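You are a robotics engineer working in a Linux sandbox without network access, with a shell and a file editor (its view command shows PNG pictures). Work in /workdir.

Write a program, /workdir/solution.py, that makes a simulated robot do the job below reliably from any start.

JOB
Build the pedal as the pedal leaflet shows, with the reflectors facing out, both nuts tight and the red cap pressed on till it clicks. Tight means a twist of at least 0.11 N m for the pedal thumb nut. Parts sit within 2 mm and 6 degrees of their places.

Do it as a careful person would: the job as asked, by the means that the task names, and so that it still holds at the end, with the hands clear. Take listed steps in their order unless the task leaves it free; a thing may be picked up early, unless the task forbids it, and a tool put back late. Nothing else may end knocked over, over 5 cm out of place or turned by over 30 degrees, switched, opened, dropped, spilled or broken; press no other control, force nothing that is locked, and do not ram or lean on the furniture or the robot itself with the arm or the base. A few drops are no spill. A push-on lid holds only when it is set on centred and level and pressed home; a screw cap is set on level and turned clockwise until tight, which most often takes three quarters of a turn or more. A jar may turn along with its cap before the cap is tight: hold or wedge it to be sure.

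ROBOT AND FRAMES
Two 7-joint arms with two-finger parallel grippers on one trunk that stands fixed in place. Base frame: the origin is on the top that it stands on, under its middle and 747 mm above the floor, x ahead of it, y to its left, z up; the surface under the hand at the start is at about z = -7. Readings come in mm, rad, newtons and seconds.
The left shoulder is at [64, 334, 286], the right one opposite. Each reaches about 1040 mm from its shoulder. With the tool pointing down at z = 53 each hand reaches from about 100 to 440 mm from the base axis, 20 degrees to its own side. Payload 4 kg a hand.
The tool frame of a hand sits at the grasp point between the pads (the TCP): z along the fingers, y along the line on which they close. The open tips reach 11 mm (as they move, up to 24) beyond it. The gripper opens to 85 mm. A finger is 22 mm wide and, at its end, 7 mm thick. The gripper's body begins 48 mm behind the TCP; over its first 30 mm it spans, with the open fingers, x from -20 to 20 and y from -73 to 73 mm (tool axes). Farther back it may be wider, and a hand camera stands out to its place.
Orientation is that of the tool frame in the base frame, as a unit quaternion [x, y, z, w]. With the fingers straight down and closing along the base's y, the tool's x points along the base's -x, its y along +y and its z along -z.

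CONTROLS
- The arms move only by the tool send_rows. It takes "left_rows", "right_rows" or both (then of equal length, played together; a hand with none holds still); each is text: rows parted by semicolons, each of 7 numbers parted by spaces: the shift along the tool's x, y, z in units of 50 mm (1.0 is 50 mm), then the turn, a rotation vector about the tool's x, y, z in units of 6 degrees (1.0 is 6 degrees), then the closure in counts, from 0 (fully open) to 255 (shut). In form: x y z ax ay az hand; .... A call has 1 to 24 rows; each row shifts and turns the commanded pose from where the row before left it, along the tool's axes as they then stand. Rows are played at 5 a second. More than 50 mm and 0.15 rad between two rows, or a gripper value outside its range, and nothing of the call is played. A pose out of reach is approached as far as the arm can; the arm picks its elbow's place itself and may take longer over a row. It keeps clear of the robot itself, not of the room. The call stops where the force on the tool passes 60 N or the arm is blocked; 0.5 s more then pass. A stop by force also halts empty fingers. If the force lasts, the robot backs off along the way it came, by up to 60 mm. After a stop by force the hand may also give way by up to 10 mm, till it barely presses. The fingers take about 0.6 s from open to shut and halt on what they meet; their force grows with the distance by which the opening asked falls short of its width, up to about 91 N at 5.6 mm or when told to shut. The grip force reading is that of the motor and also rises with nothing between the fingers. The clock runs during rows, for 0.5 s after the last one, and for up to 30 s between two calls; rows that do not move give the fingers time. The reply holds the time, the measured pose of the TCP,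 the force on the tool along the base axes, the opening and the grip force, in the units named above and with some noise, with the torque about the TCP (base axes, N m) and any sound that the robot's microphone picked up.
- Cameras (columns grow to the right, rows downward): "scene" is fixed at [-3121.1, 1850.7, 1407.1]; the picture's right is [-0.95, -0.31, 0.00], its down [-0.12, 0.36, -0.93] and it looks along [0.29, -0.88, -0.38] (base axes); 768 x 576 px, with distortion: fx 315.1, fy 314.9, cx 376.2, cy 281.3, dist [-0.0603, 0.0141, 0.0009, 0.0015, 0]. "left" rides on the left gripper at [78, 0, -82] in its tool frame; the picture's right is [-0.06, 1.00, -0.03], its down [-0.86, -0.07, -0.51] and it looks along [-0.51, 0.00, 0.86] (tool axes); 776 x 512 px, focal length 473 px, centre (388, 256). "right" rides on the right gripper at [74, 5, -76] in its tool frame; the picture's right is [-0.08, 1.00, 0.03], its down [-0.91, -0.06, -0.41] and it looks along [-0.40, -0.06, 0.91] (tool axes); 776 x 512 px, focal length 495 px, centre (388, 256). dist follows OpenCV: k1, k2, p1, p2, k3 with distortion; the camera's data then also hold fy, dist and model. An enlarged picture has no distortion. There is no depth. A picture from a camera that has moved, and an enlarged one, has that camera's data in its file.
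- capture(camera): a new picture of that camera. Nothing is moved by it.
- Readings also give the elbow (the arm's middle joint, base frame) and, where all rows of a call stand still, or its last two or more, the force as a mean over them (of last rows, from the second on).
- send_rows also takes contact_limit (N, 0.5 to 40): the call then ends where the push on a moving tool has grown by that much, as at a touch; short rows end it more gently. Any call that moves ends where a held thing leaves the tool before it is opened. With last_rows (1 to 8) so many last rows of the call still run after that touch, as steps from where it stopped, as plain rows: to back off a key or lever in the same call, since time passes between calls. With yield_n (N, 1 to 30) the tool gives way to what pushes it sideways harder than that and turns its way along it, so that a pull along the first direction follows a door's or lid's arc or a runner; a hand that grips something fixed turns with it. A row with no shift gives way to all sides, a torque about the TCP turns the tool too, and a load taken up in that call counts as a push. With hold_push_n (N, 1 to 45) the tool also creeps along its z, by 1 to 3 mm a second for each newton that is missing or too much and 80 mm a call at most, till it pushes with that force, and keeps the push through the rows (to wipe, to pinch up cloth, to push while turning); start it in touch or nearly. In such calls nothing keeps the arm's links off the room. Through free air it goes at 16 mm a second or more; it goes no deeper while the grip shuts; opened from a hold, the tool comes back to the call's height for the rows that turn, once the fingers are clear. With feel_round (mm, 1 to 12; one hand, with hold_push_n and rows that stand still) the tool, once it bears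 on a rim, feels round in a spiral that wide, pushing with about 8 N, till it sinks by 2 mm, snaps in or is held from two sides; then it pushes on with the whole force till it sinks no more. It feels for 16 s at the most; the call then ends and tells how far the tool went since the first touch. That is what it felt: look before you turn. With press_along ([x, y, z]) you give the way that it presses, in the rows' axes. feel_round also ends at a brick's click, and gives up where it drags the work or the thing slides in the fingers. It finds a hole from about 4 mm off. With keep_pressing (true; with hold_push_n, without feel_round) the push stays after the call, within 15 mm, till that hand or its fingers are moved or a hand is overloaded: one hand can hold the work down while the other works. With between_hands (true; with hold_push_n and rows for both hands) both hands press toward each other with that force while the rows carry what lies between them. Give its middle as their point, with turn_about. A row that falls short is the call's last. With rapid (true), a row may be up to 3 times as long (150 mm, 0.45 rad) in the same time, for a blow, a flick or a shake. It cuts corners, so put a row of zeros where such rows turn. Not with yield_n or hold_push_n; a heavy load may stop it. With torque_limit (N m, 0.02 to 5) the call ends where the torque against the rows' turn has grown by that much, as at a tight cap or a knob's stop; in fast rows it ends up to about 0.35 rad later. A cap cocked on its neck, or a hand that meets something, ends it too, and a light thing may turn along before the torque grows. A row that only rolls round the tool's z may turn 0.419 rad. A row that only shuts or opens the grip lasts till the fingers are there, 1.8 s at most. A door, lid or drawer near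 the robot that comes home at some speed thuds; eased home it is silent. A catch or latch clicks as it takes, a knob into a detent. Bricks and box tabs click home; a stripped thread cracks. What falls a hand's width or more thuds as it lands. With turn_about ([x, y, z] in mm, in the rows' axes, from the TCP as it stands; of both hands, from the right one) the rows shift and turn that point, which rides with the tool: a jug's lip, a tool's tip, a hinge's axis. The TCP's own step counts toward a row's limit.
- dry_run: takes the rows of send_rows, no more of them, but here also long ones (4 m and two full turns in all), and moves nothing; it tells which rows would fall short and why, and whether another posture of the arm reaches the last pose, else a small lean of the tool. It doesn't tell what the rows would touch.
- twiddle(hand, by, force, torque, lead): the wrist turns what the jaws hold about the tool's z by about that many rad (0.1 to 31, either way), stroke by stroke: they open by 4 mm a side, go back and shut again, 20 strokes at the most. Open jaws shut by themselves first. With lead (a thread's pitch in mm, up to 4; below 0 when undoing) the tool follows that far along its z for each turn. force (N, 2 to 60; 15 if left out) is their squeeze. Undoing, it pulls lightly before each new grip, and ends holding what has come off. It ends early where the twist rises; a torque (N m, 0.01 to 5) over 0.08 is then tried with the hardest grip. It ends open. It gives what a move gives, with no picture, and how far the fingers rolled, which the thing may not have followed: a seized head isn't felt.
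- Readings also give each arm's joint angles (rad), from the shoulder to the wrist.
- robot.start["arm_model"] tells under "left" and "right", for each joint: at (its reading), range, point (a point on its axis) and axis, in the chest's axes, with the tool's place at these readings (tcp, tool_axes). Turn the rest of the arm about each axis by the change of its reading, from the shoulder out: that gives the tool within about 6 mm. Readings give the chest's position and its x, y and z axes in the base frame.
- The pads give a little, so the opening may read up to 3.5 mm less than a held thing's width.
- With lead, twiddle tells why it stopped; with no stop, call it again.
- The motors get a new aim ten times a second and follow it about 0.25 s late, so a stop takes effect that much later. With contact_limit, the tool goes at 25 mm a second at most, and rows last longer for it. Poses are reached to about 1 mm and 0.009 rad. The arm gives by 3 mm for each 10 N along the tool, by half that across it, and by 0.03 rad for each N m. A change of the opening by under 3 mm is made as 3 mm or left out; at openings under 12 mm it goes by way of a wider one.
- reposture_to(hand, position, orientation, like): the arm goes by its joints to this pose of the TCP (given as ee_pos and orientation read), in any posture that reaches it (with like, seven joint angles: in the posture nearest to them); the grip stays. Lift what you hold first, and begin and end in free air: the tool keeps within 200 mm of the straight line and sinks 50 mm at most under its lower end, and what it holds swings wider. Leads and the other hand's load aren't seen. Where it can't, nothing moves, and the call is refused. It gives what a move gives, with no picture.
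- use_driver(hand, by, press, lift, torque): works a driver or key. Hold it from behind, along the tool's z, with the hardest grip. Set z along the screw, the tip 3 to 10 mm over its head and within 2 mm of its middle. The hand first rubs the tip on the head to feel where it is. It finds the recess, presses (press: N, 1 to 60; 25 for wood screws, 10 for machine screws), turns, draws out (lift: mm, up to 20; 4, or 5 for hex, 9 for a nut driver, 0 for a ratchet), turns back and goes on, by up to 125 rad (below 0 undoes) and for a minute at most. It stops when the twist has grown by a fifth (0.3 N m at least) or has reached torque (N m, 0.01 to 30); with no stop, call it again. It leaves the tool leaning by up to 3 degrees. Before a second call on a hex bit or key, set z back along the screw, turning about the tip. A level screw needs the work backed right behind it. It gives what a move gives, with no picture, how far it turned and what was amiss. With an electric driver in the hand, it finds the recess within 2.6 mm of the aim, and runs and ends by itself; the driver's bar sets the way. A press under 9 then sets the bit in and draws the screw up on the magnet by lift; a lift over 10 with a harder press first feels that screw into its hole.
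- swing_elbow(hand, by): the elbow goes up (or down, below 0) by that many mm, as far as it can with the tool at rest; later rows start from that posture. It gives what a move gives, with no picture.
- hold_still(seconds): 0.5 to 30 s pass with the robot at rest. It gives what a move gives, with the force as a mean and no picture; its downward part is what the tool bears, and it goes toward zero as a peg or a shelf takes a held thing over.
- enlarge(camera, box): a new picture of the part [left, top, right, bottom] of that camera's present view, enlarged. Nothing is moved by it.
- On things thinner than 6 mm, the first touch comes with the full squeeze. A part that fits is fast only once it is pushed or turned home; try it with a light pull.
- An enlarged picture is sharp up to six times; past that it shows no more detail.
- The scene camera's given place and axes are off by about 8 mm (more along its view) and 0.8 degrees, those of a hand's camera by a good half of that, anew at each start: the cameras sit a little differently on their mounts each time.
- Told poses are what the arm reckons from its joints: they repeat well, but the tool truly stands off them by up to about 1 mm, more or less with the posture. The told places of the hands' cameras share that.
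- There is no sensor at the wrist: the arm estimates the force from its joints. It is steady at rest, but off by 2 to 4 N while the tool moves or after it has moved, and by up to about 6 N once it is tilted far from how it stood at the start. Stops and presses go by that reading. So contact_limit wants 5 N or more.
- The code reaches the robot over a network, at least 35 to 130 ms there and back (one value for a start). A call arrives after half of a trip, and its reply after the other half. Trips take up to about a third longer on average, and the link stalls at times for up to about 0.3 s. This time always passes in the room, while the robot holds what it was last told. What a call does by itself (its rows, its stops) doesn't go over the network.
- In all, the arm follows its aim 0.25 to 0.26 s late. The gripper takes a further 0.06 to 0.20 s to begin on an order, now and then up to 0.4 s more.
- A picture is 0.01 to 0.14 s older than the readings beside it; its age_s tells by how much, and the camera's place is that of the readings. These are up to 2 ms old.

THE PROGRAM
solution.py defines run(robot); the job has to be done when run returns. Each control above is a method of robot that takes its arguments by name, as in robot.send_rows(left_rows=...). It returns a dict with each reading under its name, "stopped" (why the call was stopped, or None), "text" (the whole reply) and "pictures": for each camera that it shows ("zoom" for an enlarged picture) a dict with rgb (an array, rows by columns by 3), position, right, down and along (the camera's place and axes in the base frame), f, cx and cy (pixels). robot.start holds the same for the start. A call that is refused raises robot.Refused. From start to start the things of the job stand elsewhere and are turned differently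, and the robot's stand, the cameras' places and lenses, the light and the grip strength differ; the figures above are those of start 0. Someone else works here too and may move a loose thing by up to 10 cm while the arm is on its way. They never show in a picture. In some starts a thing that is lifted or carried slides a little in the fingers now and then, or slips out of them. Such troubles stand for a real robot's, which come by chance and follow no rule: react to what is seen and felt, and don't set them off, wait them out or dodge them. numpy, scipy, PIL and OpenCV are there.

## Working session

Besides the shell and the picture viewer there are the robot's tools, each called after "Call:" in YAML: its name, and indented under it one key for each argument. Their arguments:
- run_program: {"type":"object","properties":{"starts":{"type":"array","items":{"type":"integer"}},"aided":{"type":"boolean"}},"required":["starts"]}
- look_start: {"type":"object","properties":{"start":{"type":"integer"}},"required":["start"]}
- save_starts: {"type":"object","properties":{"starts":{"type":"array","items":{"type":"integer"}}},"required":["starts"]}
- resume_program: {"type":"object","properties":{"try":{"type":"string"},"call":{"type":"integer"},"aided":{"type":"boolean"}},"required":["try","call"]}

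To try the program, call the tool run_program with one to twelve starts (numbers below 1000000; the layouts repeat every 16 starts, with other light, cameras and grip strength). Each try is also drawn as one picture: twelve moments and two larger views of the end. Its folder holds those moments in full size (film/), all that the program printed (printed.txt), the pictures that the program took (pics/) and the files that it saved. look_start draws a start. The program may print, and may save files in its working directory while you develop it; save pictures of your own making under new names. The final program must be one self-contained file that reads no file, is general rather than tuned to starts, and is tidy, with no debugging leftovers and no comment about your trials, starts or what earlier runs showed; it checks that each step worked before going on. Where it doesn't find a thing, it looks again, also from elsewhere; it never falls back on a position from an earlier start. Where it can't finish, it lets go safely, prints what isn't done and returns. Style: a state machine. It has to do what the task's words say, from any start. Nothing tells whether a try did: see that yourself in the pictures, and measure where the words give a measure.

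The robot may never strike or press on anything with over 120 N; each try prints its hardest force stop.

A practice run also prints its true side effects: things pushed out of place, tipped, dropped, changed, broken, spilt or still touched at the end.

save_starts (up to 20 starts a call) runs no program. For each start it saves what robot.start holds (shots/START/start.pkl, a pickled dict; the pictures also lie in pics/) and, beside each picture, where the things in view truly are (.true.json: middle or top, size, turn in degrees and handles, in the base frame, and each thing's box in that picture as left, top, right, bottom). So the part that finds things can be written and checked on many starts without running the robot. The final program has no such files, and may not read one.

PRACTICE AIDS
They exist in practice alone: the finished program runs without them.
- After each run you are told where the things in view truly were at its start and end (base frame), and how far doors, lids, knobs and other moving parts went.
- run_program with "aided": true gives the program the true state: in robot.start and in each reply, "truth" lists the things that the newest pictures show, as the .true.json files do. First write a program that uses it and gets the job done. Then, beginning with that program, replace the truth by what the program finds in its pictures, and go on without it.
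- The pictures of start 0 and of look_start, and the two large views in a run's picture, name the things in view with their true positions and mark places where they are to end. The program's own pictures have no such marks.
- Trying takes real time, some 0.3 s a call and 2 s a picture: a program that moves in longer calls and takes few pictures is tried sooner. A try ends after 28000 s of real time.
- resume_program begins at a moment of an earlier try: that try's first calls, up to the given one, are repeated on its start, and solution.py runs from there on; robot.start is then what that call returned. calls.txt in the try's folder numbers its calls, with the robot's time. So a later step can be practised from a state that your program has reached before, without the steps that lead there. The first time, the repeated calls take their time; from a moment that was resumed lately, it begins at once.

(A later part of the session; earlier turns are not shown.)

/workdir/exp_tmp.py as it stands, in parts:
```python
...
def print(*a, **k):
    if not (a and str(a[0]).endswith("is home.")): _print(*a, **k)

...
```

Call:
run_program:
  starts: [9012,9013,9014,9015,9016,9017,9018,9019,9020,9021,9022,9023]

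```text
start 9012: the program ran to its end; ended at 1536 s after 780 calls; force stops 0; side effects: none; picture: runs/090_start9012/film.png
truly, at the start (base frame, mm): rubber tread block middle [185.0, 114.0, 36.0], turned -176.0 degrees; cassette leaflet middle [586.0, 147.0, 123.0], turned -93.0 degrees; bicycle bell middle [778.0, -89.0, 41.0], turned -22.0 degrees; pedal leaflet middle [538.0, -325.0, 123.0], turned -88.0 degrees; pedal board middle [263.0, -69.0, 7.0], turned -93.0 degrees; pedal spindle in its jig middle [209.0, -66.0, 63.0], turned -93.0 degrees
truly, at the end (base frame, mm): pedal bearing middle [210.0, -66.0, 48.0], turned -111.0 degrees; pedal barrel middle [210.0, -66.0, 75.0], turned 42.0 degrees; rubber tread block middle [208.0, -95.0, 75.0], turned -94.0 degrees; pedal reflector middle [212.0, -28.0, 74.0], turned -96.0 degrees; rubber tread block middle [212.0, -36.0, 75.0], turned 85.0 degrees; pedal reflector middle [207.0, -104.0, 74.0], turned 86.0 degrees; pedal end plate middle [210.0, -67.0, 108.0], turned 86.0 degrees; pedal thumb nut middle [212.0, -39.0, 116.0], turned 21.0 degrees; pedal thumb nut middle [209.0, -93.0, 116.0], turned -64.0 degrees; dust cap middle [210.0, -66.0, 117.0], turned 56.0 degrees
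The lower bearing is home.
The barrel is home.
The upper bearing is home.
The first tread block is home.
The second tread block is home.
The first reflector is home.
The second reflector is home.
The end plate is home.
The first thumb nut takes 0.40 and 0.38 N m.
The first thumb nut is home.
The second thumb nut takes 0.39 and 0.27 N m.
The second thumb nut is home.
The red cap is home.
The pedal is built.

start 9013: the program ran to its end; ended at 1224 s after 653 calls; force stops 0; side effects: none; picture: runs/090_start9013/film.png
truly, at the start (base frame, mm): rubber tread block middle [381.0, 218.0, 34.0], turned 57.0 degrees; pedal end plate middle [315.0, -211.0, 17.0], turned 91.0 degrees; cassette leaflet middle [598.0, 220.0, 128.0], turned -93.0 degrees; pedal leaflet middle [505.0, -294.0, 128.0], turned -92.0 degrees; pedal board middle [272.0, 8.0, 6.0], turned -93.0 degrees; pedal spindle in its jig middle [221.0, 11.0, 60.0], turned -93.0 degrees
truly, at the end (base frame, mm): pedal bearing middle [223.0, 8.0, 99.0], turned 73.0 degrees; pedal bearing middle [223.0, 8.0, 46.0], turned 57.0 degrees; pedal barrel middle [223.0, 8.0, 73.0], turned 102.0 degrees; rubber tread block middle [221.0, -19.0, 73.0], turned -94.0 degrees; pedal reflector middle [221.0, -27.0, 72.0], turned 86.0 degrees; rubber tread block middle [225.0, 37.0, 73.0], turned 85.0 degrees; pedal reflector middle [226.0, 45.0, 72.0], turned 85.0 degrees; pedal end plate middle [223.0, 8.0, 104.0], turned 86.0 degrees; pedal thumb nut middle [221.0, -17.0, 112.0], turned 95.0 degrees; pedal thumb nut middle [225.0, 35.0, 112.0], turned 28.0 degrees; dust cap middle [223.0, 9.0, 113.0], turned 86.0 degrees
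The lower bearing is home.
The barrel is home.
The upper bearing is home.
The first tread block is home.
The second tread block is home.
The first reflector is home.
The second reflector is home.
The end plate is home.
pick: the fingers met something on their way to the thumb nut
The first thumb nut takes 0.34 and 0.36 N m.
The first thumb nut is home.
The second thumb nut takes 0.27 and 0.36 N m.
The second thumb nut is home.
The red cap is home.
The pedal is built.

start 9014: the program ran to its end; ended at 1095 s after 534 calls; force stops 0; side effects: none; picture: runs/090_start9014/film.png
truly, at the start (base frame, mm): rubber tread block middle [456.0, 158.0, 25.0], turned -167.0 degrees; pedal reflector middle [363.0, 262.0, 36.0], turned 83.0 degrees; pedal thumb nut middle [410.0, -213.0, 1.0], turned 60.0 degrees; cassette leaflet middle [646.0, 187.0, 133.0], turned -97.0 degrees; pedal leaflet middle [545.0, -294.0, 133.0], turned -97.0 degrees; pedal board middle [308.0, -6.0, 8.0], turned -97.0 degrees; pedal spindle in its jig middle [255.0, 0.0, 64.0], turned -97.0 degrees
truly, at the end (base frame, mm): pedal bearing middle [255.0, -2.0, 104.0], turned -137.0 degrees; pedal bearing middle [255.0, -2.0, 49.0], turned -97.0 degrees; pedal barrel middle [256.0, -3.0, 77.0], turned 59.0 degrees; rubber tread block middle [259.0, 27.0, 77.0], turned 83.0 degrees; pedal reflector middle [261.0, 36.0, 76.0], turned 83.0 degrees; rubber tread block middle [252.0, -31.0, 77.0], turned -97.0 degrees; pedal reflector middle [251.0, -39.0, 76.0], turned 83.0 degrees; pedal end plate middle [255.0, -2.0, 109.0], turned 84.0 degrees; pedal thumb nut middle [259.0, 25.0, 117.0], turned -134.0 degrees; pedal thumb nut middle [252.0, -29.0, 117.0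], turned 105.0 degrees; dust cap middle [255.0, -2.0, 118.0], turned 39.0 degrees
The lower bearing is home.
The barrel is home.
The upper bearing is home.
The first tread block is home.
The second tread block is home.
The first reflector is home.
The second reflector is home.
The end plate is home.
The first thumb nut takes 0.38 and 0.30 N m.
The first thumb nut is home.
The second thumb nut takes 0.43 and 0.26 N m.
The second thumb nut is home.
The red cap is home.
The pedal is built.

start 9015: the program ran to its end; ended at 1524 s after 1048 calls; force stops 0; side effects: none; picture: runs/090_start9015/film.png
truly, at the start (base frame, mm): pedal barrel middle [235.0, -81.0, 39.0], turned -139.0 degrees; rubber tread block middle [277.0, 414.0, 39.0], turned -136.0 degrees; rubber tread block middle [208.0, 386.0, 39.0], turned 40.0 degrees; pedal end plate middle [339.0, -17.0, 22.0], turned 96.0 degrees; cassette leaflet middle [612.0, 417.0, 125.0], turned -93.0 degrees; pedal leaflet middle [535.0, -153.0, 125.0], turned -101.0 degrees; pedal board middle [287.0, 203.0, 11.0], turned -93.0 degrees; pedal spindle in its jig middle [235.0, 205.0, 65.0], turned -93.0 degrees
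truly, at the end (base frame, mm): pedal barrel middle [235.0, 209.0, 78.0], turned -115.0 degrees; rubber tread block middle [237.0, 238.0, 78.0], turned 86.0 degrees; pedal reflector middle [238.0, 247.0, 77.0], turned -93.0 degrees; rubber tread block middle [233.0, 181.0, 78.0], turned -100.0 degrees; pedal reflector middle [232.0, 173.0, 77.0], turned -100.0 degrees; pedal end plate middle [235.0, 210.0, 109.0], turned 86.0 degrees; pedal thumb nut middle [234.0, 183.0, 117.0], turned 75.0 degrees; pedal thumb nut middle [237.0, 236.0, 117.0], turned 128.0 degrees; dust cap middle [235.0, 209.0, 118.0], turned -58.0 degrees
The lower bearing is home.
The barrel is home.
The upper bearing is home.
The first tread block is home.
The second tread block is home.
The first reflector is home.
The second reflector is home.
carry: the right arm was stopped on its way: stopped in row 9 (right hand): the held thing left the tool; the commanded pose is now the measured one
check: the end plate is not on the jig
The end plate is home.
The first thumb nut takes 0.20 and 0.21 N m.
The first thumb nut is home.
The second thumb nut takes 0.21 and 0.19 N m.
The second thumb nut is home.
The red cap is home.
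The pedal is built.

start 9016: the program ran to its end; ended at 1335 s after 844 calls; force stops 0; side effects: none; picture: runs/090_start9016/film.png
truly, at the start (base frame, mm): rubber tread block middle [323.0, 113.0, 35.0], turned 78.0 degrees; pedal end plate middle [307.0, -276.0, 18.0], turned -108.0 degrees; pedal thumb nut middle [271.0, -239.0, 12.0], turned 176.0 degrees; pedal leaflet middle [515.0, -352.0, 123.0], turned -83.0 degrees; cassette leaflet middle [583.0, 153.0, 123.0], turned -92.0 degrees; pedal board middle [260.0, -64.0, 7.0], turned -92.0 degrees; pedal spindle in its jig middle [209.0, -62.0, 61.0], turned -92.0 degrees; bicycle bell middle [775.0, -111.0, 43.0], turned 25.0 degrees
truly, at the end (base frame, mm): pedal bearing middle [210.0, -64.0, 100.0], turned 120.0 degrees; pedal barrel middle [211.0, -64.0, 73.0], turned -130.0 degrees; rubber tread block middle [212.0, -36.0, 73.0], turned 87.0 degrees; pedal reflector middle [209.0, -101.0, 72.0], turned 88.0 degrees; rubber tread block middle [209.0, -92.0, 73.0], turned -92.0 degrees; pedal reflector middle [213.0, -27.0, 72.0], turned 86.0 degrees; pedal end plate middle [211.0, -64.0, 104.0], turned -94.0 degrees; pedal thumb nut middle [209.0, -90.0, 112.0], turned -50.0 degrees; pedal thumb nut middle [212.0, -38.0, 112.0], turned 46.0 degrees; dust cap middle [211.0, -64.0, 113.0], turned -142.0 degrees
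The lower bearing is home.
The barrel is home.
The upper bearing is home.
The first tread block is home.
The second tread block is home.
The first reflector is home.
The second reflector is home.
carry: the left arm was stopped on its way: stopped in row 5 (left hand): the held thing left the tool; the commanded pose is now the measured one
check: the end plate is not on the jig
The end plate is home.
The first thumb nut takes 0.32 and 0.33 N m.
The first thumb nut is home.
The second thumb nut takes 0.45 and 0.25 N m.
The second thumb nut is home.
The red cap is home.
The pedal is built.

start 9017: the program ran to its end; ended at 1587 s after 979 calls; force stops 0; side effects: none; picture: runs/090_start9017/film.png
truly, at the start (base frame, mm): pedal leaflet middle [515.0, -321.0, 130.0], turned -97.0 degrees; cassette leaflet middle [586.0, 136.0, 130.0], turned -95.0 degrees; pedal board middle [253.0, -66.0, 7.0], turned -95.0 degrees; pedal spindle in its jig middle [201.0, -61.0, 62.0], turned -95.0 degrees
truly, at the end (base frame, mm): pedal bearing middle [202.0, -63.0, 48.0], turned -125.0 degrees; pedal bearing middle [202.0, -63.0, 102.0], turned -28.0 degrees; pedal barrel middle [202.0, -63.0, 75.0], turned 15.0 degrees; rubber tread block middle [200.0, -92.0, 75.0], turned -96.0 degrees; pedal reflector middle [206.0, -26.0, 74.0], turned 85.0 degrees; rubber tread block middle [205.0, -35.0, 75.0], turned 85.0 degrees; pedal reflector middle [198.0, -101.0, 74.0], turned 84.0 degrees; pedal end plate middle [202.0, -63.0, 107.0], turned -96.0 degrees; pedal thumb nut middle [205.0, -37.0, 115.0], turned 34.0 degrees; pedal thumb nut middle [200.0, -90.0, 115.0], turned -142.0 degrees; dust cap middle [202.0, -63.0, 116.0], turned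 -126.0 degrees
The lower bearing is home.
The barrel is home.
The upper bearing is home.
The first tread block is home.
The second tread block is home.
The first reflector is home.
The second reflector is home.
The end plate is home.
The first thumb nut takes 0.20 and 0.24 N m.
The first thumb nut is home.
pick: the thumb nut is no longer under the fingers
The second thumb nut takes 0.20 and 0.22 N m.
The second thumb nut is home.
The red cap is home.
The pedal is built.

start 9018: the program ran to its end; ended at 1245 s after 621 calls; force stops 0; side effects: none; picture: runs/090_start9018/film.png
truly, at the start (base frame, mm): rubber tread block middle [263.0, 225.0, 34.0], turned 110.0 degrees; pedal reflector middle [305.0, 322.0, 33.0], turned 88.0 degrees; pedal reflector middle [306.0, 206.0, 33.0], turned 89.0 degrees; pedal end plate middle [344.0, -210.0, 16.0], turned 95.0 degrees; pedal thumb nut middle [438.0, -80.0, -2.0], turned 160.0 degrees; pedal leaflet middle [572.0, -254.0, 114.0], turned -94.0 degrees; cassette leaflet middle [595.0, 245.0, 114.0], turned -90.0 degrees; pedal board middle [280.0, 17.0, 4.0], turned -90.0 degrees; pedal spindle in its jig middle [226.0, 17.0, 62.0], turned -90.0 degrees
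truly, at the end (base frame, mm): pedal bearing middle [226.0, 17.0, 103.0], turned 78.0 degrees; pedal bearing middle [226.0, 17.0, 47.0], turned -110.0 degrees; pedal barrel middle [226.0, 17.0, 75.0], turned -127.0 degrees; rubber tread block middle [225.0, -13.0, 75.0], turned -91.0 degrees; pedal reflector middle [225.0, -22.0, 74.0], turned 89.0 degrees; rubber tread block middle [226.0, 47.0, 75.0], turned 90.0 degrees; pedal reflector middle [226.0, 56.0, 74.0], turned 89.0 degrees; pedal end plate middle [226.0, 17.0, 109.0], turned 90.0 degrees; pedal thumb nut middle [226.0, 45.0, 117.0], turned -69.0 degrees; pedal thumb nut middle [226.0, -11.0, 117.0], turned 172.0 degrees; dust cap middle [226.0, 17.0, 118.0], turned 60.0 degrees
The lower bearing is home.
The barrel is home.
The upper bearing is home.
The first tread block is home.
The second tread block is home.
The first reflector is home.
The second reflector is home.
The end plate is home.
The first thumb nut takes 0.24 and 0.30 N m.
The first thumb nut is home.
The second thumb nut takes 0.28 and 0.30 N m.
The second thumb nut is home.
The red cap is home.
The pedal is built.

start 9019: the program ran to its end; ended at 1283 s after 608 calls; force stops 0; side effects: none; picture: runs/090_start9019/film.png
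truly, at the start (base frame, mm): cassette leaflet middle [588.0, 284.0, 119.0], turned -92.0 degrees; pedal leaflet middle [531.0, -237.0, 119.0], turned -96.0 degrees; pedal board middle [268.0, 63.0, 4.0], turned -92.0 degrees; pedal spindle in its jig middle [216.0, 64.0, 58.0], turned -92.0 degrees; bicycle bell middle [806.0, 196.0, 38.0], turned 38.0 degrees
truly, at the end (base frame, mm): pedal bearing middle [216.0, 64.0, 98.0], turned -126.0 degrees; pedal bearing middle [216.0, 64.0, 44.0], turned -118.0 degrees; pedal barrel middle [216.0, 64.0, 71.0], turned -2.0 degrees; rubber tread block middle [217.0, 92.0, 71.0], turned 88.0 degrees; rubber tread block middle [216.0, 35.0, 71.0], turned -93.0 degrees; pedal reflector middle [215.0, 27.0, 70.0], turned 87.0 degrees; pedal end plate middle [217.0, 63.0, 103.0], turned 88.0 degrees; pedal thumb nut middle [215.0, 37.0, 111.0], turned 37.0 degrees; pedal thumb nut middle [217.0, 90.0, 111.0], turned -123.0 degrees; dust cap middle [216.0, 64.0, 111.0], turned -63.0 degrees
The lower bearing is home.
The barrel is home.
The upper bearing is home.
The first tread block is home.
pick: the right arm can't follow the planned way
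The second tread block is home.
check: the first reflector stands 1.7 mm high
The first reflector is home.
check: the second reflector stands 1.9 mm high
The second reflector is home.
The end plate is home.
The first thumb nut takes 0.25 and 0.30 N m.
The first thumb nut is home.
The second thumb nut takes 0.24 and 0.26 N m.
The second thumb nut is home.
The red cap is home.
The pedal is built.

start 9020: the program ran to its end; ended at 1312 s after 686 calls; force stops 0; side effects: none; picture: runs/090_start9020/film.png
truly, at the start (base frame, mm): pedal bearing middle [162.0, -212.0, 20.0], turned -104.0 degrees; pedal bearing middle [160.0, -279.0, 20.0], turned 83.0 degrees; rubber tread block middle [153.0, 151.0, 40.0], turned 91.0 degrees; pedal reflector middle [280.0, 223.0, 39.0], turned -99.0 degrees; rubber tread block middle [99.0, 25.0, 28.0], turned 100.0 degrees; pedal reflector middle [273.0, 122.0, 39.0], turned -90.0 degrees; pedal end plate middle [295.0, -283.0, 22.0], turned -89.0 degrees; pedal thumb nut middle [123.0, -98.0, 4.0], turned -171.0 degrees; pedal thumb nut middle [307.0, -351.0, 16.0], turned -138.0 degrees; dust cap middle [200.0, -272.0, 16.0], turned 62.0 degrees; pedal leaflet middle [501.0, -310.0, 125.0], turned -90.0 degrees; cassette leaflet middle [565.0, 156.0, 125.0], turned -92.0 degrees; pedal board middle [241.0, -61.0, 11.0], turned -92.0 degrees; pedal spindle in its jig middle [188.0, -58.0, 66.0], turned -92.0 degrees; bicycle bell middle [774.0, -89.0, 46.0], turned 30.0 degrees
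truly, at the end (base frame, mm): pedal bearing middle [188.0, -59.0, 52.0], turned -110.0 degrees; pedal bearing middle [188.0, -59.0, 107.0], turned -24.0 degrees; pedal barrel middle [188.0, -59.0, 79.0], turned -57.0 degrees; rubber tread block middle [190.0, -30.0, 79.0], turned 88.0 degrees; pedal reflector middle [190.0, -21.0, 78.0], turned -91.0 degrees; rubber tread block middle [187.0, -89.0, 79.0], turned -94.0 degrees; pedal reflector middle [187.0, -97.0, 78.0], turned -93.0 degrees; pedal end plate middle [189.0, -59.0, 112.0], turned -93.0 degrees; pedal thumb nut middle [190.0, -32.0, 120.0], turned 129.0 degrees; pedal thumb nut middle [187.0, -86.0, 120.0], turned -58.0 degrees; dust cap middle [189.0, -59.0, 121.0], turned 45.0 degrees
The lower bearing is home.
The barrel is home.
check: the upper bearing stands 1.9 mm high
The upper bearing is home.
The first tread block is home.
The second tread block is home.
The first reflector is home.
The second reflector is home.
The end plate is home.
The first thumb nut takes 0.23 and 0.26 N m.
The first thumb nut is home.
pick: the fingers closed to 14.4 mm, not on the thumb nut
The second thumb nut takes 0.28 and 0.28 N m.
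The second thumb nut is home.
The red cap is home.
The pedal is built.

start 9021: the program ran to its end; ended at 1400 s after 793 calls; force stops 0; side effects: none; picture: runs/090_start9021/film.png
truly, at the start (base frame, mm): rubber tread block middle [294.0, 211.0, 36.0], turned -178.0 degrees; rubber tread block middle [140.0, -81.0, 25.0], turned 114.0 degrees; pedal end plate middle [339.0, -249.0, 18.0], turned -103.0 degrees; pedal thumb nut middle [377.0, -236.0, 12.0], turned 122.0 degrees; cassette leaflet middle [569.0, 214.0, 119.0], turned -87.0 degrees; pedal leaflet middle [583.0, -236.0, 119.0], turned -92.0 degrees; pedal board middle [266.0, -29.0, 7.0], turned -87.0 degrees; bicycle bell middle [758.0, -18.0, 41.0], turned -41.0 degrees
truly, at the end (base frame, mm): pedal bearing middle [214.0, -34.0, 48.0], turned 60.0 degrees; pedal bearing middle [215.0, -33.0, 104.0], turned -104.0 degrees; pedal barrel middle [215.0, -33.0, 76.0], turned -20.0 degrees; rubber tread block middle [214.0, -4.0, 76.0], turned 92.0 degrees; pedal reflector middle [214.0, 5.0, 75.0], turned 92.0 degrees; rubber tread block middle [216.0, -62.0, 76.0], turned -88.0 degrees; pedal reflector middle [216.0, -72.0, 75.0], turned 92.0 degrees; pedal end plate middle [215.0, -33.0, 108.0], turned -89.0 degrees; pedal thumb nut middle [214.0, -6.0, 117.0], turned 94.0 degrees; pedal thumb nut middle [216.0, -61.0, 117.0], turned -128.0 degrees; dust cap middle [215.0, -34.0, 117.0], turned -5.0 degrees
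The lower bearing is home.
The barrel is home.
check: the upper bearing stands 1.7 mm high
The upper bearing is home.
The first tread block is home.
The second tread block is home.
The first reflector is home.
The second reflector is home.
The end plate is home.
The first thumb nut takes 0.32 and 0.28 N m.
The first thumb nut is home.
pick: the thumb nut is no longer under the fingers
The second thumb nut takes 0.24 and 0.27 N m.
The second thumb nut is home.
The red cap is home.
The pedal is built.

start 9022: the program ran to its end; ended at 1138 s after 674 calls; force stops 0; side effects: none; picture: runs/090_start9022/film.png
truly, at the start (base frame, mm): rubber tread block middle [396.0, 271.0, 34.0], turned -92.0 degrees; rubber tread block middle [351.0, 273.0, 34.0], turned 97.0 degrees; pedal end plate middle [332.0, -151.0, 17.0], turned -107.0 degrees; dust cap middle [412.0, -171.0, 0.0], turned -61.0 degrees; pedal leaflet middle [565.0, -219.0, 125.0], turned -101.0 degrees; cassette leaflet middle [619.0, 270.0, 125.0], turned -95.0 degrees; pedal board middle [288.0, 65.0, 6.0], turned -95.0 degrees
truly, at the end (base frame, mm): pedal bearing middle [238.0, 67.0, 46.0], turned -117.0 degrees; pedal bearing middle [238.0, 67.0, 99.0], turned -116.0 degrees; pedal barrel middle [238.0, 67.0, 73.0], turned 32.0 degrees; rubber tread block middle [241.0, 95.0, 73.0], turned 84.0 degrees; pedal reflector middle [235.0, 31.0, 72.0], turned -96.0 degrees; rubber tread block middle [236.0, 39.0, 73.0], turned -95.0 degrees; pedal reflector middle [243.0, 104.0, 72.0], turned -97.0 degrees; pedal end plate middle [238.0, 68.0, 104.0], turned -95.0 degrees; pedal thumb nut middle [241.0, 93.0, 112.0], turned 6.0 degrees; pedal thumb nut middle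 [236.0, 41.0, 112.0], turned 103.0 degrees; dust cap middle [238.0, 67.0, 112.0], turned -96.0 degrees
The lower bearing is home.
The barrel is home.
The upper bearing is home.
The first tread block is home.
The second tread block is home.
The first reflector is home.
The second reflector is home.
The end plate is home.
The first thumb nut takes 0.33 and 0.35 N m.
The first thumb nut is home.
The second thumb nut takes 0.33 and 0.52 N m.
The second thumb nut is home.
The red cap is home.
The pedal is built.

start 9023: the program ran to its end; ended at 1678 s after 1100 calls; force stops 0; side effects: none; picture: runs/090_start9023/film.png
truly, at the start (base frame, mm): rubber tread block middle [362.0, -40.0, 41.0], turned 91.0 degrees; pedal reflector middle [304.0, 30.0, 40.0], turned 96.0 degrees; pedal thumb nut middle [377.0, -426.0, 6.0], turned 156.0 degrees; pedal leaflet middle [532.0, -517.0, 136.0], turned -94.0 degrees; cassette leaflet middle [581.0, 4.0, 136.0], turned -91.0 degrees; pedal board middle [264.0, -220.0, 12.0], turned -91.0 degrees; pedal spindle in its jig middle [211.0, -220.0, 67.0], turned -91.0 degrees
truly, at the end (base frame, mm): pedal barrel middle [212.0, -222.0, 80.0], turned 13.0 degrees; rubber tread block middle [214.0, -193.0, 80.0], turned 87.0 degrees; pedal reflector middle [210.0, -260.0, 79.0], turned 88.0 degrees; rubber tread block middle [211.0, -250.0, 80.0], turned -92.0 degrees; pedal reflector middle [214.0, -185.0, 79.0], turned 87.0 degrees; pedal end plate middle [212.0, -221.0, 112.0], turned 88.0 degrees; pedal thumb nut middle [213.0, -195.0, 120.0], turned -100.0 degrees; pedal thumb nut middle [211.0, -249.0, 120.0], turned 52.0 degrees; dust cap middle [212.0, -222.0, 120.0], turned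 116.0 degrees
pick: the left arm fell short of its aim
The lower bearing is home.
The barrel is home.
The upper bearing is home.
The first tread block is home.
The second tread block is home.
The first reflector is home.
The second reflector is home.
The end plate is home.
The first thumb nut takes 0.22 and 0.19 N m.
The first thumb nut is home.
The second thumb nut takes 0.16 and 0.19 N m.
The second thumb nut is home.
The red cap is home.
The pedal is built.
```

```bash
cd /workdir && rm -rf src_090 && cp -r src src_090 && python3 - <<'E'
import runpy
g=runpy.run_path('solution_090.py')
for k in ('BLOCK','PLATE','REFLECTOR','BARREL'): print(k,g[k].size)
print(g['ROD_X'],g['BODY_TOP'],g['SPINDLE_TOP'])
E
grep -n "def follow_block" -B2 -A22 src/f_bench.py; grep -n "def block_shape" -A22 src/b_shapes.py; grep -n "^LEAFLET" -B22 -A16 src/*.py | cut -d- -f3- ; ls runs/090_start9015/pics/*.png | wc -l; ls runs/090_start9015/pics/*.png | xargs -n1 basename | tr '\n' ' '
```

```text
BLOCK [26.2 20.  64. ]
PLATE [90. 24.  3.]
REFLECTOR [ 3.5 11.9 61.8]
BARREL [24.9 24.9 64. ]
28.0 64.0 75.6
226-        return next(part for part in self.fitted if part.kind is BLOCK and part.pose[0, 3] * x > 0)
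227-
228:    def follow_block(self, view, x, others=()):
229-        """Measure how the tread block on one side stands on its rod. Returns by how much it is turned."""
230-        block = self.block_at(x)
231-        rest = [part for part in self.pedal() if part.kind is not BLOCK]
232-        seen = self.refine([view], Part(BLOCK, self.jig @ block.pose), 0.8, 0.2, 0, 2, [*rest, *others])
233-        block.pose = inv(self.jig) @ seen.pose
234-        return wrap(bearing_of(block.pose[:3, 0]), 180)
235-
236-    def seat(self, step):
237-        if step.kind is REFLECTOR:
238-            return self.jig @ self.block_at(step.x).pose @ frame(self.scale * SLOT_X * X)
239-        return self.jig @ frame(self.scale * (step.x * X + step.z * Z), spin(180 * Z * (step.x < 0)))
240-
241-    def find_on_jig(self, view, step):
242-        """The best reading of a step's part on the jig: home, stuck on its way down, or the wrong way round."""
243-        seat = self.seat(step)
244-        pedal = [part for part in self.pedal() if part.kind is not BARREL or step.z == 0]
245-        readings = [self.refine([view], twin, 0.5, 1.0, 1.5, 1.5, pedal)
246-                    for height in np.arange(0, self.scale * (step.entry - step.z) + 2, 3)
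247-                    for twin in self.twins(Part(step.kind, raised(seat, height)), step.kind.middle)]
248-        seen = readings[0] if readings[0].merit > best_of(readings).merit - 0.04 else best_of(readings)
249-        if step.kind is PLATE:
250-            # The bare blocks have much the same outline, but leave the upper bearing in view.
26:def block_shape():
27-    half = np.array([(-11, -10), (15.2, -10), (15.2, -4.6), (13.45, -4.6), (13.45, -6.4), (9.15, -6.4)])
28-    shape = Shape(1.5).wire(np.r_[half, half[::-1] * [1, -1]], 0, 64, creases=(0.4, 0.2, 0.4))
29-    shape.bulk(rectangle(-11, 9.15, -10, 10), 0, 64)
30-    for y0, y1, lip0, lip1 in ((-10, -6.4, -10, -4.6), (6.4, 10, 4.6, 10)):
31-        shape.bulk(rectangle(0, 15.2, y0, y1), 0, 64).bulk(rectangle(13.45, 15.2, lip0, lip1), 0, 64)
32-    hole = rectangle(-2.85, 2.85, -2.85, 2.85)
33-    return shape.mark(hole, 64).mark(hole, 0, -1)
34-
35-
36-def reflector_shape():
37-    return Shape(1.2).solid(rectangle(-1.75, 1.75, -5.95, 5.95), 0.1, 61.9, creases=(0.2, 0.1, 0.2))
38-
39-
40-def plate_shape():
41-    shape = Shape(2.0).solid(stadium(90, 24), 0, 3, creases=(0.5, 0, 0.5))
42-    for hole in (circle(5.25, sides=20), circle(2.8, -ROD_X, sides=16), circle(2.8, ROD_X, sides=16)):
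43-        shape.mark(hole, 3).mark(hole, 0, -1)
44-    return shape
45-
46-
47-def nut_shape():
48-    shape = Shape(1.5).solid(circle(6.03), 0.35, 4.6, creases=(1, 0, None))
           colour=AMBER, core=layers_of(circle(6.3, sides=10), [10]), reversible=False)
CAP = Kind("red cap", cap_shape(), EITHER_WAY_UP, hold=6.5, bite=4.5,
           colour=RED, core=layers_of(circle(6.3, sides=10), [7]), reversible=False)
JIG = Kind("jig", jig_shape(), [(UPRIGHT, 180)], colour=BLUE, reversible=False,
           core=layers_of([(x, y) for x in (-55, -20, 20, 55) for y in (-34, 34)], [FOOT_HEIGHT - JIG_RISE]))
BOARD = Shape(14.0).solid(BOARD_OUTLINE, -BOARD_THICKNESS, 0, creases=(0, 0, 0))

# The wooden pegs, rests and holders that are fixed to the board: outline, height and what rests on top.
FIXTURES = ([(circle(8, x, -75), 8.0, BEARING) for x in (160, 230)]
            + [(rectangle(x - 4, x + 4, 40, 80), 12.0, PLATE) for x in (211, 249)]
            + [(rectangle(x - 10, x + 10, 10.5, 39.5), 16.0, None) for x in (-280, -190)])


class Step:
    """One part to fit. x and z give its seat in the jig's frame. Its underside meets the jig at the
    height entry and slides freely down to rest. A snug part has to be pressed, by fingers straddle apart."""

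    def __init__(self, title, kind, x, z, entry, straddle, rest=None, snug=False):
        self.title, self.kind, self.x, self.z, self.straddle = title, kind, x, z, straddle
        self.entry, self.rest, self.snug = entry, z if rest is None else rest, snug


src/b_shapes.py:132:LEAFLET = [
    Step("lower bearing", BEARING, 0, 0, SPINDLE_TOP, 13),
    Step("barrel", BARREL, 0, 0, SPINDLE_TOP, 15, rest=10.0, snug=True),
    Step("upper bearing", BEARING, 0, 57.4, SPINDLE_TOP, 13, snug=True),
    Step("first tread block", BLOCK, ROD_X, 0, ROD_TOP, 12),
    Step("second tread block", BLOCK, -ROD_X, 0, ROD_TOP, 12),
    Step("first reflector", REFLECTOR, ROD_X + SLOT_X, 0, BODY_TOP, 0),
    Step("second reflector", REFLECTOR, -ROD_X - SLOT_X, 0, BODY_TOP, 0),
    Step("end plate", PLATE, 0, BODY_TOP, ROD_TOP, 14),
    Step("first thumb nut", NUT, ROD_X, PLATE_TOP, ROD_TOP, 26, rest=71.5),
    Step("second thumb nut", NUT, -ROD_X, PLATE_TOP, ROD_TOP, 26, rest=71.5),
    Step("red cap", CAP, 0, 67.7, SPINDLE_TOP, 0, rest=69.0, snug=True),
]

# --------------------------------------------------------------------------- the gripper


83
000_left.png 000_right.png 000_scene.png 007_right.png 009_right.png 011_right.png 014_right.png 016_right.png 018_right.png 020_right.png 023_right.png 028_left.png 030_left.png 033_left.png 035_left.png 037_left.png 039_left.png 042_left.png 044_left.png 049_zoom.png 053_zoom.png 065_zoom.png 069_zoom.png 073_zoom.png 075_zoom.png 083_zoom.png 092_zoom.png 096_zoom.png 098_zoom.png 105_zoom.png 1074_zoom.png 1077_zoom.png 1079_zoom.png 1085_zoom.png 1104_zoom.png 134_zoom.png 138_zoom.png 140_zoom.png 147_zoom.png 169_zoom.png 176_zoom.png 178_zoom.png 185_zoom.png 194_zoom.png 198_zoom.png 200_zoom.png 207_zoom.png 219_zoom.png 222_zoom.png 224_zoom.png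 231_zoom.png 240_zoom.png 244_zoom.png 246_zoom.png 254_zoom.png 265_zoom.png 270_zoom.png 273_zoom.png 282_zoom.png 285_zoom.png 290_right.png 292_right.png 294_right.png 296_right.png 298_right.png 300_right.png 305_left.png 307_left.png 309_left.png 312_left.png 314_left.png 316_left.png 322_zoom.png 324_zoom.png 330_zoom.png 338_zoom.png 347_zoom.png 349_zoom.png 355_zoom.png 711_zoom.png 714_zoom.png 716_zoom.png 722_zoom.png 
```

```bash
cd /workdir && python3 - <<'E'
import cv2, glob, numpy as np
def tile(f,l):
    im=cv2.resize(cv2.imread(f),(520,343)); cv2.putText(im,l,(5,20),0,0.7,(0,255,255),2); return im
T=[tile(f'runs/090_start9015/pics/{n}_zoom.png','9015 '+n) for n in ('240','265','282','285','330','338','347','1104')]
fs=sorted(glob.glob('runs/090_start9019/pics/*_zoom.png'), key=lambda f:int(f.split('/')[-1].split('_')[0]))
T.append(tile(fs[-9],'9019 '+fs[-9][-12:]))
cv2.imwrite('sheet090a.png',np.vstack([np.hstack(T[i:i+3]) for i in range(0,9,3)]))
E
sed -n 140,200p src/h_job.py; sed -n 340,419p src/h_job.py; sed -n 190,227p src/f_bench.py; sed -n 250,275p src/f_bench.py
```

```text
    def effort(self, hand, pose):
        """What it costs a hand to take up a pose."""
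        return hand.strain(pose) + abs(hand.wound_heading(pose) - hand.wound_heading(hand.aim, hand.joints[6])) / 40

    def viewpoint(self, hand, place, headings=range(0, 360, 30)):
        """The easiest upright pose from which a hand's camera sees a place, at one of the headings if it can."""
        terrain, options = self.terrain(), []
        for heading, ahead, rise in itertools.product({*headings, *range(0, 360, 30)}, (0, 60, 120), (0, 60)):
            pose = raised(terrain.aloft(frame(place + 60 * Z, tool_rotation(heading)) @ frame(ahead * X)), rise)
            amiss = np.abs(wrap(np.array(headings) - heading)).min()
            cut_off = ramp(hand.pixels(pose, place)[1] / hand.picture_size[1], 0.9, 1.0)
            options.append((self.effort(hand, pose) + (ahead + rise) / 8 + amiss + 60 * cut_off, pose))
        options.sort(key=lambda option: option[0])
        return next((option for option in options if terrain.headroom(option[1], 85, roomy=True) > 0), (np.inf, None))

    def stand_over(self, place, headings=range(0, 360, 30)):
        cost, pose = self.viewpoint(self.hand, place, headings)
        if not np.isfinite(cost):
            raise Trouble(f"the {self.hand.name} hand can't get to where it should look")
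        self.travel(pose)

    def at_seat(self, x, z, gap):
        """A hand and its upright pose with the finger tips at a place on the jig, closing across the rods' line."""
        along = bearing_of(self.bench.jig[:3, 0])
        place = carry(self.bench.sized(self.bench.jig), [x, 0, z]) + tip_reach(gap) * Z
        options = itertools.product(self.hands, [frame(place, tool_rotation(along + half)) for half in (0, 180)])
        hand, pose = min(options, key=lambda option: self.effort(*option) + 8 * (option[0] is not self.hand))
        self.use(hand)
        return hand, pose

    # ---- looking

    def sweep(self, hand):
        """Pictures of a hand's half of the bench; each round takes them from other places."""
        self.use(hand)
        self.lift()
        hand.open_to(85)
        heading, aside = [(0, 0), (25, -45), (-25, 45)][self.sweeps // 2 % 3]
        self.sweeps += 1
        views = []
        for x, y, z, pitch in OUTLOOKS:
            hand.go(frame([x, hand.side * y + aside, z], tool_rotation(heading, pitch)))
            views.append(hand.capture())
        return views

    def look_round(self, place, points):
        """Two close views of some points, from sides that lie well apart."""
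        self.hand.open_to(85)
        self.stand_over(place)
        first = self.hand.zoom(points)
        self.stand_over(place, heading_of(self.hand.aim) + np.arange(120, 241, 30))
        return [first, self.hand.zoom(points)]

    def look_at_jig(self):
        """A close view in which the jig is measured anew. If it has gone, it is looked for from higher up."""
        hand, bench = self.hand, self.bench
        carried = [] if self.held is None else [Part(self.step.kind, hand.pose @ self.held)]
        view = hand.zoom(np.concatenate([bench.points(part) for part in bench.pedal() + carried]))
        if bench.follow_jig(view, carried):
            return view
        views, within_reach = [], hand.side * np.clip(hand.side * bench.jig[1, 3], -110, 380)

    def slide(self):
        hand = self.hand
        hand.play([raised(hand.aim, 2)])
        hand.approach(self.grasp.goal, 3, 10)
        hand.approach(raised(hand.aim, -2), 1, 5)
        self.update(Part(self.step.kind, hand.pose @ self.held, 1.0))
        self.let_go()
        if np.linalg.norm((hand.pose - self.grasp.goal)[:2, 3]) < 10:
            self.failed.pop()
        return State.INSPECT

    def set_down(self):
        hand, bench, kind = self.hand, self.bench, self.step.kind
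        self.sight_load(hand.zoom(carry(hand.pose, self.load())))
        spots = list(free_spots(bench, bench.pedal() + bench.loose))
        plan = setting_down(self.grasp, kind, self.held, bench.scale, self.terrain(), spots)
        if plan is None:
            raise Trouble(f"there is no place to stand the {kind.name}")
        goal = plan[1]
        self.travel(goal)
        if hand.approach(raised(goal, 4), 5, 8):
            hand.barred.append(goal)
            raise Trouble(f"something is in the way where the {kind.name} was to stand")
        hand.approach(raised(goal, -1), 1, 5)
        self.update(Part(kind, goal @ self.held, 1.0))
        self.let_go()
        return State.CHOOSE

    def carry(self):
        bench, grasp, step = self.bench, self.grasp, self.step
        plan = seating(grasp, step.kind, self.held, bench.seat(step), bench.scale, self.terrain())
        if plan:
            self.travel(plan[1])
            view = self.look_at_jig()
            self.sight_load(view)
            if step.kind is REFLECTOR:
                bench.follow_block(view, step.x, [Part(step.kind, view.tool @ self.held)])
            plan = seating(grasp, step.kind, self.held, bench.seat(step), bench.scale, self.terrain())
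        if not plan:
            return State.SET_DOWN
        grasp.goal = plan[1]
        return State.INSERT

    def insert(self):
        hand, step, home, scale = self.hand, self.step, self.grasp.goal, self.bench.scale
        entry = scale * (step.entry - step.z)
        headroom = self.terrain().headroom(home, self.grasp.width, self.grasp.width + 8)
        last = max(scale * (step.rest - step.z), 1 - headroom)
        hand.clicked, self.placed = False, True
        hand.go(raised(home, entry + 4), step=10)
        self.sink(home, max(entry - 6, last), leeway=2, pace=1, limit=7)
        self.sink(home, last, leeway=3.5, pace=4, limit=10)
        strayed = np.linalg.norm((hand.pose - home)[:2, 3]) > 3.5
        if strayed and not step.snug:
            raise Trouble(f"the {step.title} went down beside its seat")
        if step.kind is BARREL:
            self.push_over_bearing(raised(hand.pose, home[2, 3] - hand.pose[2, 3]) if strayed else home)
        self.let_go()
        if strayed:
            return State.CHECK
        return State.TIGHTEN if step.kind is NUT else State.PRESS if step.snug else State.CHECK

    def sink(self, home, level, leeway, pace, limit):
        """Lower the held part to a level over its seat. Where it sticks, push; where that fails, feel round."""
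        hand = self.hand
        for feeling in ({}, {"feel_round": 3}) * 3:
            above = hand.aim[2, 3] - home[2, 3]
            if above > level:
                hand.approach(raised(hand.aim, level - 1 - above), pace, limit)
            stuck_at = hand.pose[2, 3] - home[2, 3]
            if stuck_at < level + leeway:
                return
            hand.push_down(12 if feeling else 9, 1, **feeling)
            if feeling and hand.pose[2, 3] - home[2, 3] > max(stuck_at - 1.5, level + leeway):
                raise Trouble(f"the {self.step.title} stops {stuck_at:.1f} mm above its seat")

    def push_over_bearing(self, home):
        """Try places ever farther round the barrel's seat, till a firm push sends it down."""
        hand = self.hand
            return best
        lean = 30 if small else 12
        starts = [Part(part.kind, nudged(one.pose, np.r_[0, 0, 2, tip], self.scale * part.kind.middle))
                  for one in level for tip in (0 * X, lean * X, -lean * X, lean * Y, -lean * Y)]
        leaning = best_of(self.refine(views, start, 3, 4, lean / 2, 5, pedal) for start in starts)
        leaning = self.refine(views, leaning, 1, 1, lean / 6, 2, pedal)
        return leaning if leaning.merit > best.merit + 0.06 else best

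    def rolled(self, part):
        """The part in all the ways in which it could lie where it is."""
        spot = [*self.middle(part)[:2], self.points(part)[:, 2].min()]
        for way, period in part.kind.ways:
            lying = Pattern(part.kind, way, period, self.scale).pose
            yield from (Part(part.kind, frame(spot, spin(yaw * Z)) @ lying) for yaw in range(0, period or 1, 30))

    def twins(self, part, pivot):
        """The part, and the part turned about a pivot in the way that looks much the same from afar."""
        kind, about = part.kind, frame(self.scale * pivot)
        if kind.period != 360 and kind.reversible:
            return [part]
        return [part, Part(kind, part.pose @ about @ turn(180 * (Z if kind.period else X)) @ inv(about))]

    def confirm(self, view, part):
        """A loose part's pose in a close view from above."""
        return best_of(self.refine([view], twin, 2, 0.3, 0, 3.5, self.pedal())
                       for twin in self.twins(part, part.kind.centre))

    def follow_jig(self, view, others=()):
        """Measure the jig anew in a close view. Returns whether it was still about where it had been."""
        level = raised(self.jig, self.board_z + self.scale * JIG_RISE - self.jig[2, 3])
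        seen = self.refine([view], Part(JIG, level), 2, 0.3, 0, 4, [*self.fitted_on(self.jig), *others])
        if seen.merit > 0.35:
            self.jig = seen.pose
        return seen.merit > 0.35

    def block_at(self, x):
        return next(part for part in self.fitted if part.kind is BLOCK and part.pose[0, 3] * x > 0)

            # The bare blocks have much the same outline, but leave the upper bearing in view.
            bearing = [part for part in pedal if part.kind is BEARING][-1]
            pedal.remove(bearing)
            seen.merit *= 1 - self.refine([view], bearing, 0.5, 0.5, 0, 1.5, pedal).merit
        return seen

    def find_in_hand(self, view, kind, held):
        """Where a held part sits in the tool frame: about as it was taken, unless it has plainly slid."""
        pivot = carry(inv(held), (tip_reach(view.gap) - kind.bite) * Z)
        twist = 1.0 if kind.period else 0.1
        readings = []
        for sigma, reach, handicap in (([0.4, 0.7, 0.4, 0.7, 1.5, twist], 2, 0), ([0.7, 1, 5, 1.5, 8, twist], 9, 0.08)):
            pose, quality = fit_pose([view], kind.shape, view.tool @ held, sigma, reach,
                                     pivot=pivot, scale=self.scale, axes=view.tool)
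            merit = quality * self.colour_share([view], Part(kind, pose)) - handicap
            readings.append(Part(kind, inv(view.tool) @ pose, merit))
        return best_of(readings)
```

View /workdir/sheet090a.png

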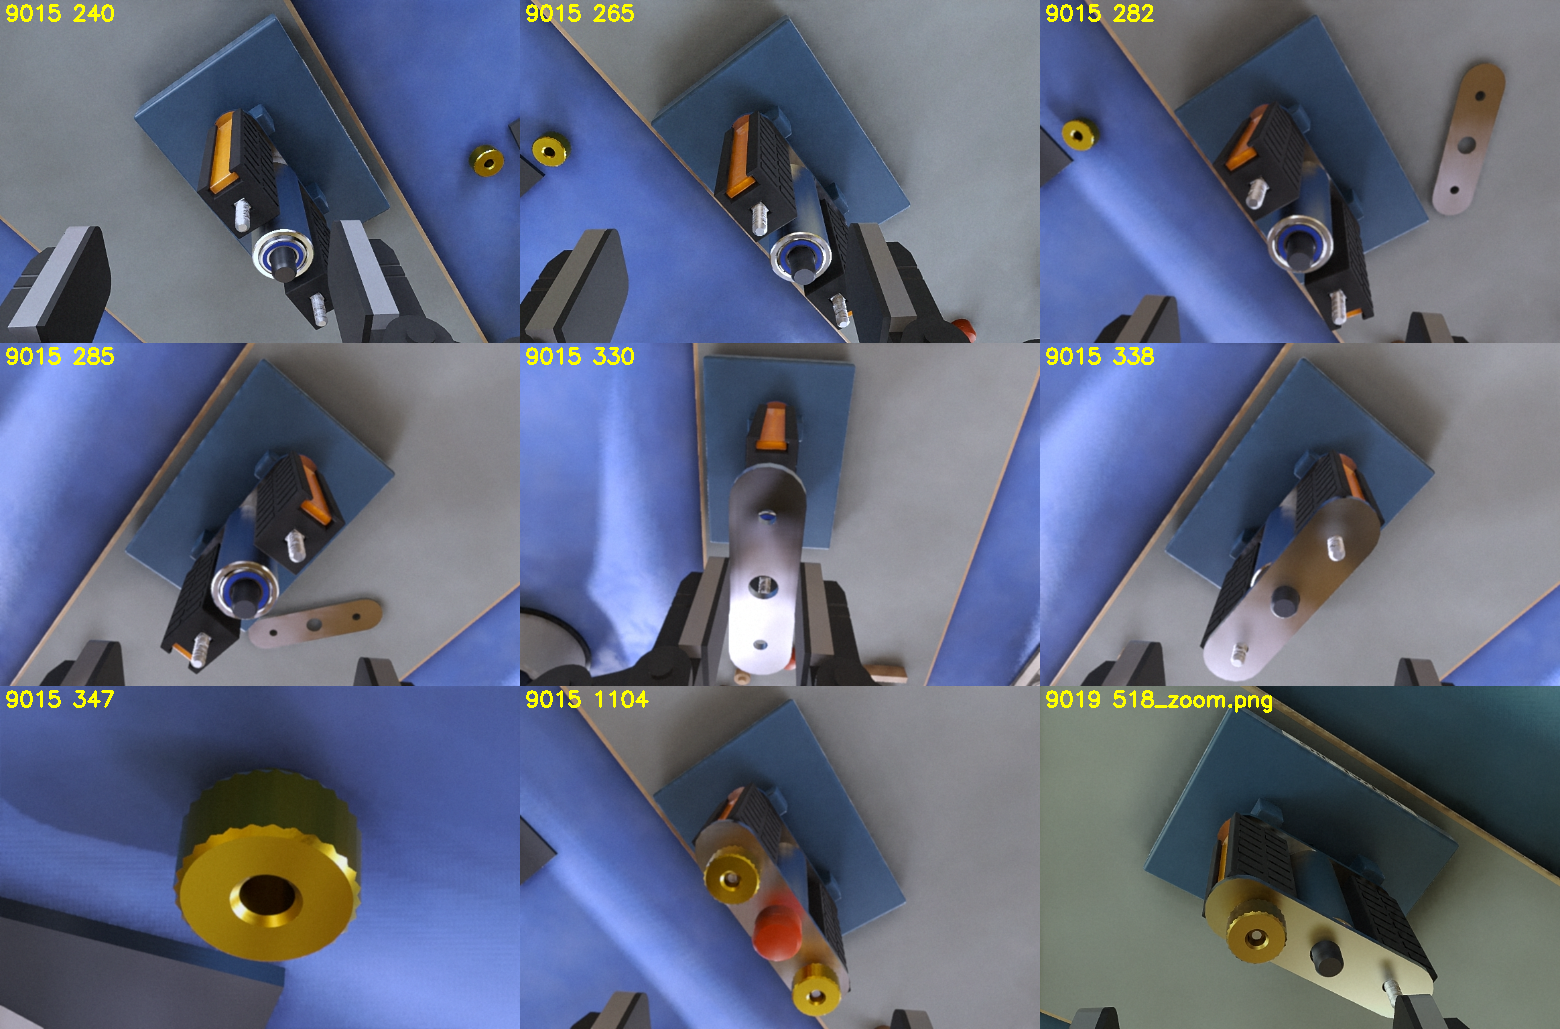

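```bash
cd /workdir && grep -n "^class View" -A40 src/*.py | cut -d- -f3- | head -60; grep -n "^class Bench" -A75 src/f_bench.py | cut -d- -f2-; cat runs/090_start9015/pics/265_zoom.json | head -c 900; sed -n 200,222p src/h_job.py
```

```text
src/c_fit.py:4:class View:
    """One picture of a hand camera. The hand's correction turns the told camera into the true one."""

    def __init__(self, picture, hand, gap):
        self.hand, self.gap = hand, gap
        self.rgb = np.ascontiguousarray(picture["rgb"])
        self.focal = float(picture["f"])
        self.centre = np.array([picture["cx"], picture["cy"]], float) - 0.5
        self.size = np.array(self.rgb.shape[1::-1])
        self.told = camera_pose(picture)
        self.smooth = cv2.GaussianBlur(256 * self.rgb.astype(np.uint16), (7, 7), 0.7)

    @property
    def camera(self):
        return self.told @ self.hand.correction

    @property
    def tool(self):
        return self.told @ inv(self.hand.told_mount)

    def tone(self, pixels):
        return np.log(sample(self.smooth, pixels) / np.float32(256) + 40)

    def pixels(self, in_camera):
        return self.centre + self.focal * in_camera[..., :2] / np.maximum(in_camera[..., 2:], 1.0)

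    def project(self, points):
        return self.pixels(carry(inv(self.camera), points))

    def holds(self, pixels, border=3):
        return np.all((pixels > border) & (pixels < self.size - 1 - border), -1)

    def fingers(self):
        return jaws_shape(round(self.gap * 2) / 2), self.tool

    def shows(self, points):
        """Which points of the base frame lie in the picture and clear of the fingers."""
        jaws, tool = self.fingers()
        hidden = jaws.hides(carry(inv(tool), points), self.hand.mount[:3, 3], 1.0)
        return self.holds(self.project(points)) & ~hidden

21:class Bench:
    """The board, the jig with what has been fitted to it, and the loose parts."""

    def __init__(self, board, scale, columns):
        self.board, self.scale, self.columns = board, scale, columns
        self.jig = None
        self.fitted, self.loose = [], []
        self.off_table = None

    @property
    def board_z(self):
        return self.board[2, 3]

    @property
    def table_z(self):
        return self.board_z - self.scale * BOARD_THICKNESS

    def sized(self, pose):
        return pose @ grow(self.scale)

    def middle(self, part):
        return carry(self.sized(part.pose), part.kind.middle)

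    def points(self, part):
        return carry(self.sized(part.pose), part.kind.shape.points)

    def fitted_on(self, jig):
        return [Part(part.kind, jig @ part.pose) for part in self.fitted]

    def pedal(self):
        """The jig and the parts on it, whose poses are kept relative to it."""
        return [Part(JIG, self.jig), *self.fitted_on(self.jig)]

    def screens(self, parts):
        return [(part.kind.shape, self.sized(part.pose)) for part in parts]

    def beyond(self, places, pose, outline):
        """About how far each place lies outside an outline's box; negative within."""
        local = carry(inv(self.sized(pose)), places)[..., :2]
        return np.maximum(local - outline.max(0), outline.min(0) - local).max(-1)

    def board_colour(self, views):
        points = carry(self.sized(self.board), level_grid([-340.0, -90.0], [341, 91], 20, 0).reshape(-1, 3))
        return np.median(np.concatenate([sample(v.rgb, v.project(points)[None])[0, v.shows(points)] for v in views]), 0)

    def map_table(self, views):
        """Notes how far each place lies from the open blue top: there stand leaflets, or the table ends."""
        stack = Stack(views, WORK_AREA, 5.0, self.table_z)
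        blue = stack.layer(self.table_z, BLUE) > 0.3
        on_board = self.beyond(stack.places, self.board, BOARD_OUTLINE) < 5
        top = cv2.morphologyEx(np.uint8(on_board | blue), cv2.MORPH_OPEN, np.ones((3, 3)))
        labels = cv2.connectedComponents(top)[1]
        top = np.uint8(labels == np.median(labels[on_board]))
        top = cv2.morphologyEx(top, cv2.MORPH_CLOSE, cv2.getStructuringElement(cv2.MORPH_ELLIPSE, (13, 13)))
        self.off_table = 5 * cv2.distanceTransform(1 - top, cv2.DIST_L2, 3)

    def distance_off_table(self, places):
        return sample(self.off_table, (places[..., :2] - WORK_AREA[0]) / 5)

    def supports(self, stack, kind):
        """The heights on which a thing of this kind may rest, each with the stack's cells that it covers."""
        places, scale = stack.places, self.scale
        off_board = self.beyond(places, self.board, BOARD_OUTLINE)
        if kind is JIG:
            return [(self.board_z, off_board.ravel() < 0)]
        on_table = (off_board > 0) & (self.distance_off_table(places) < 30)
        for column in self.columns:
            on_table &= np.linalg.norm(places[..., :2] - column, axis=-1) > 55
        off_foot = self.beyond(places, self.jig, FOOT_OUTLINE)
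        off_pedal = self.beyond(places, self.jig, stadium(90, 24))
        kinds = [part.kind for part in self.fitted]
        levels = [(self.table_z, on_table & (off_foot > 0)),
                  (self.board_z, (off_board < 4) & (off_foot > 0)),
                  (self.board_z + scale * FOOT_HEIGHT, (off_foot < 2) & (off_pedal > 3)),
                  (self.jig[2, 3] + scale * (BODY_TOP * (BLOCK in kinds) + 3 * (PLATE in kinds)), off_pedal < 0)]
        levels += [(self.board_z + scale * height, self.beyond(places, self.board, outline) < kind.size[0] / 3)
{"position": [289.2, 299.3, 242.4], "right": [0.7864, -0.6144, 0.0638], "down": [-0.5588, -0.6635, 0.4975], "along": [-0.2633, -0.4269, -0.8651], "f": 681.2, "cx": 403.7, "cy": 307.8, "age_s": 0.103}        views, within_reach = [], hand.side * np.clip(hand.side * bench.jig[1, 3], -110, 380)
        for aside in (-90, 90):
            self.travel(frame([260, within_reach + aside, SAFE_HEIGHT], tool_rotation(0, 12)))
            views.append(hand.capture())
        bench.find_jig(views)
        raise Trouble("the jig was not where it had been")

    def sight_load(self, view):
        seen = self.bench.find_in_hand(view, self.step.kind, self.held)
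        if not self.hand.grips(self.grasp.width):
            raise Trouble(f"the {self.step.kind.name} has left the fingers")
        if seen.merit > 0.15:
            self.held = seen.pose

    def take_stock(self, views):
        self.bench.take_stock(views, [step.kind for step in self.steps], self.mistaken)

    def update(self, seen):
        """Replace the chosen part by a newer sighting of it."""
        self.bench.loose = [part for part in self.bench.loose if part is not self.part] + [seen]
        self.part = seen

    def calibrate(self):
```

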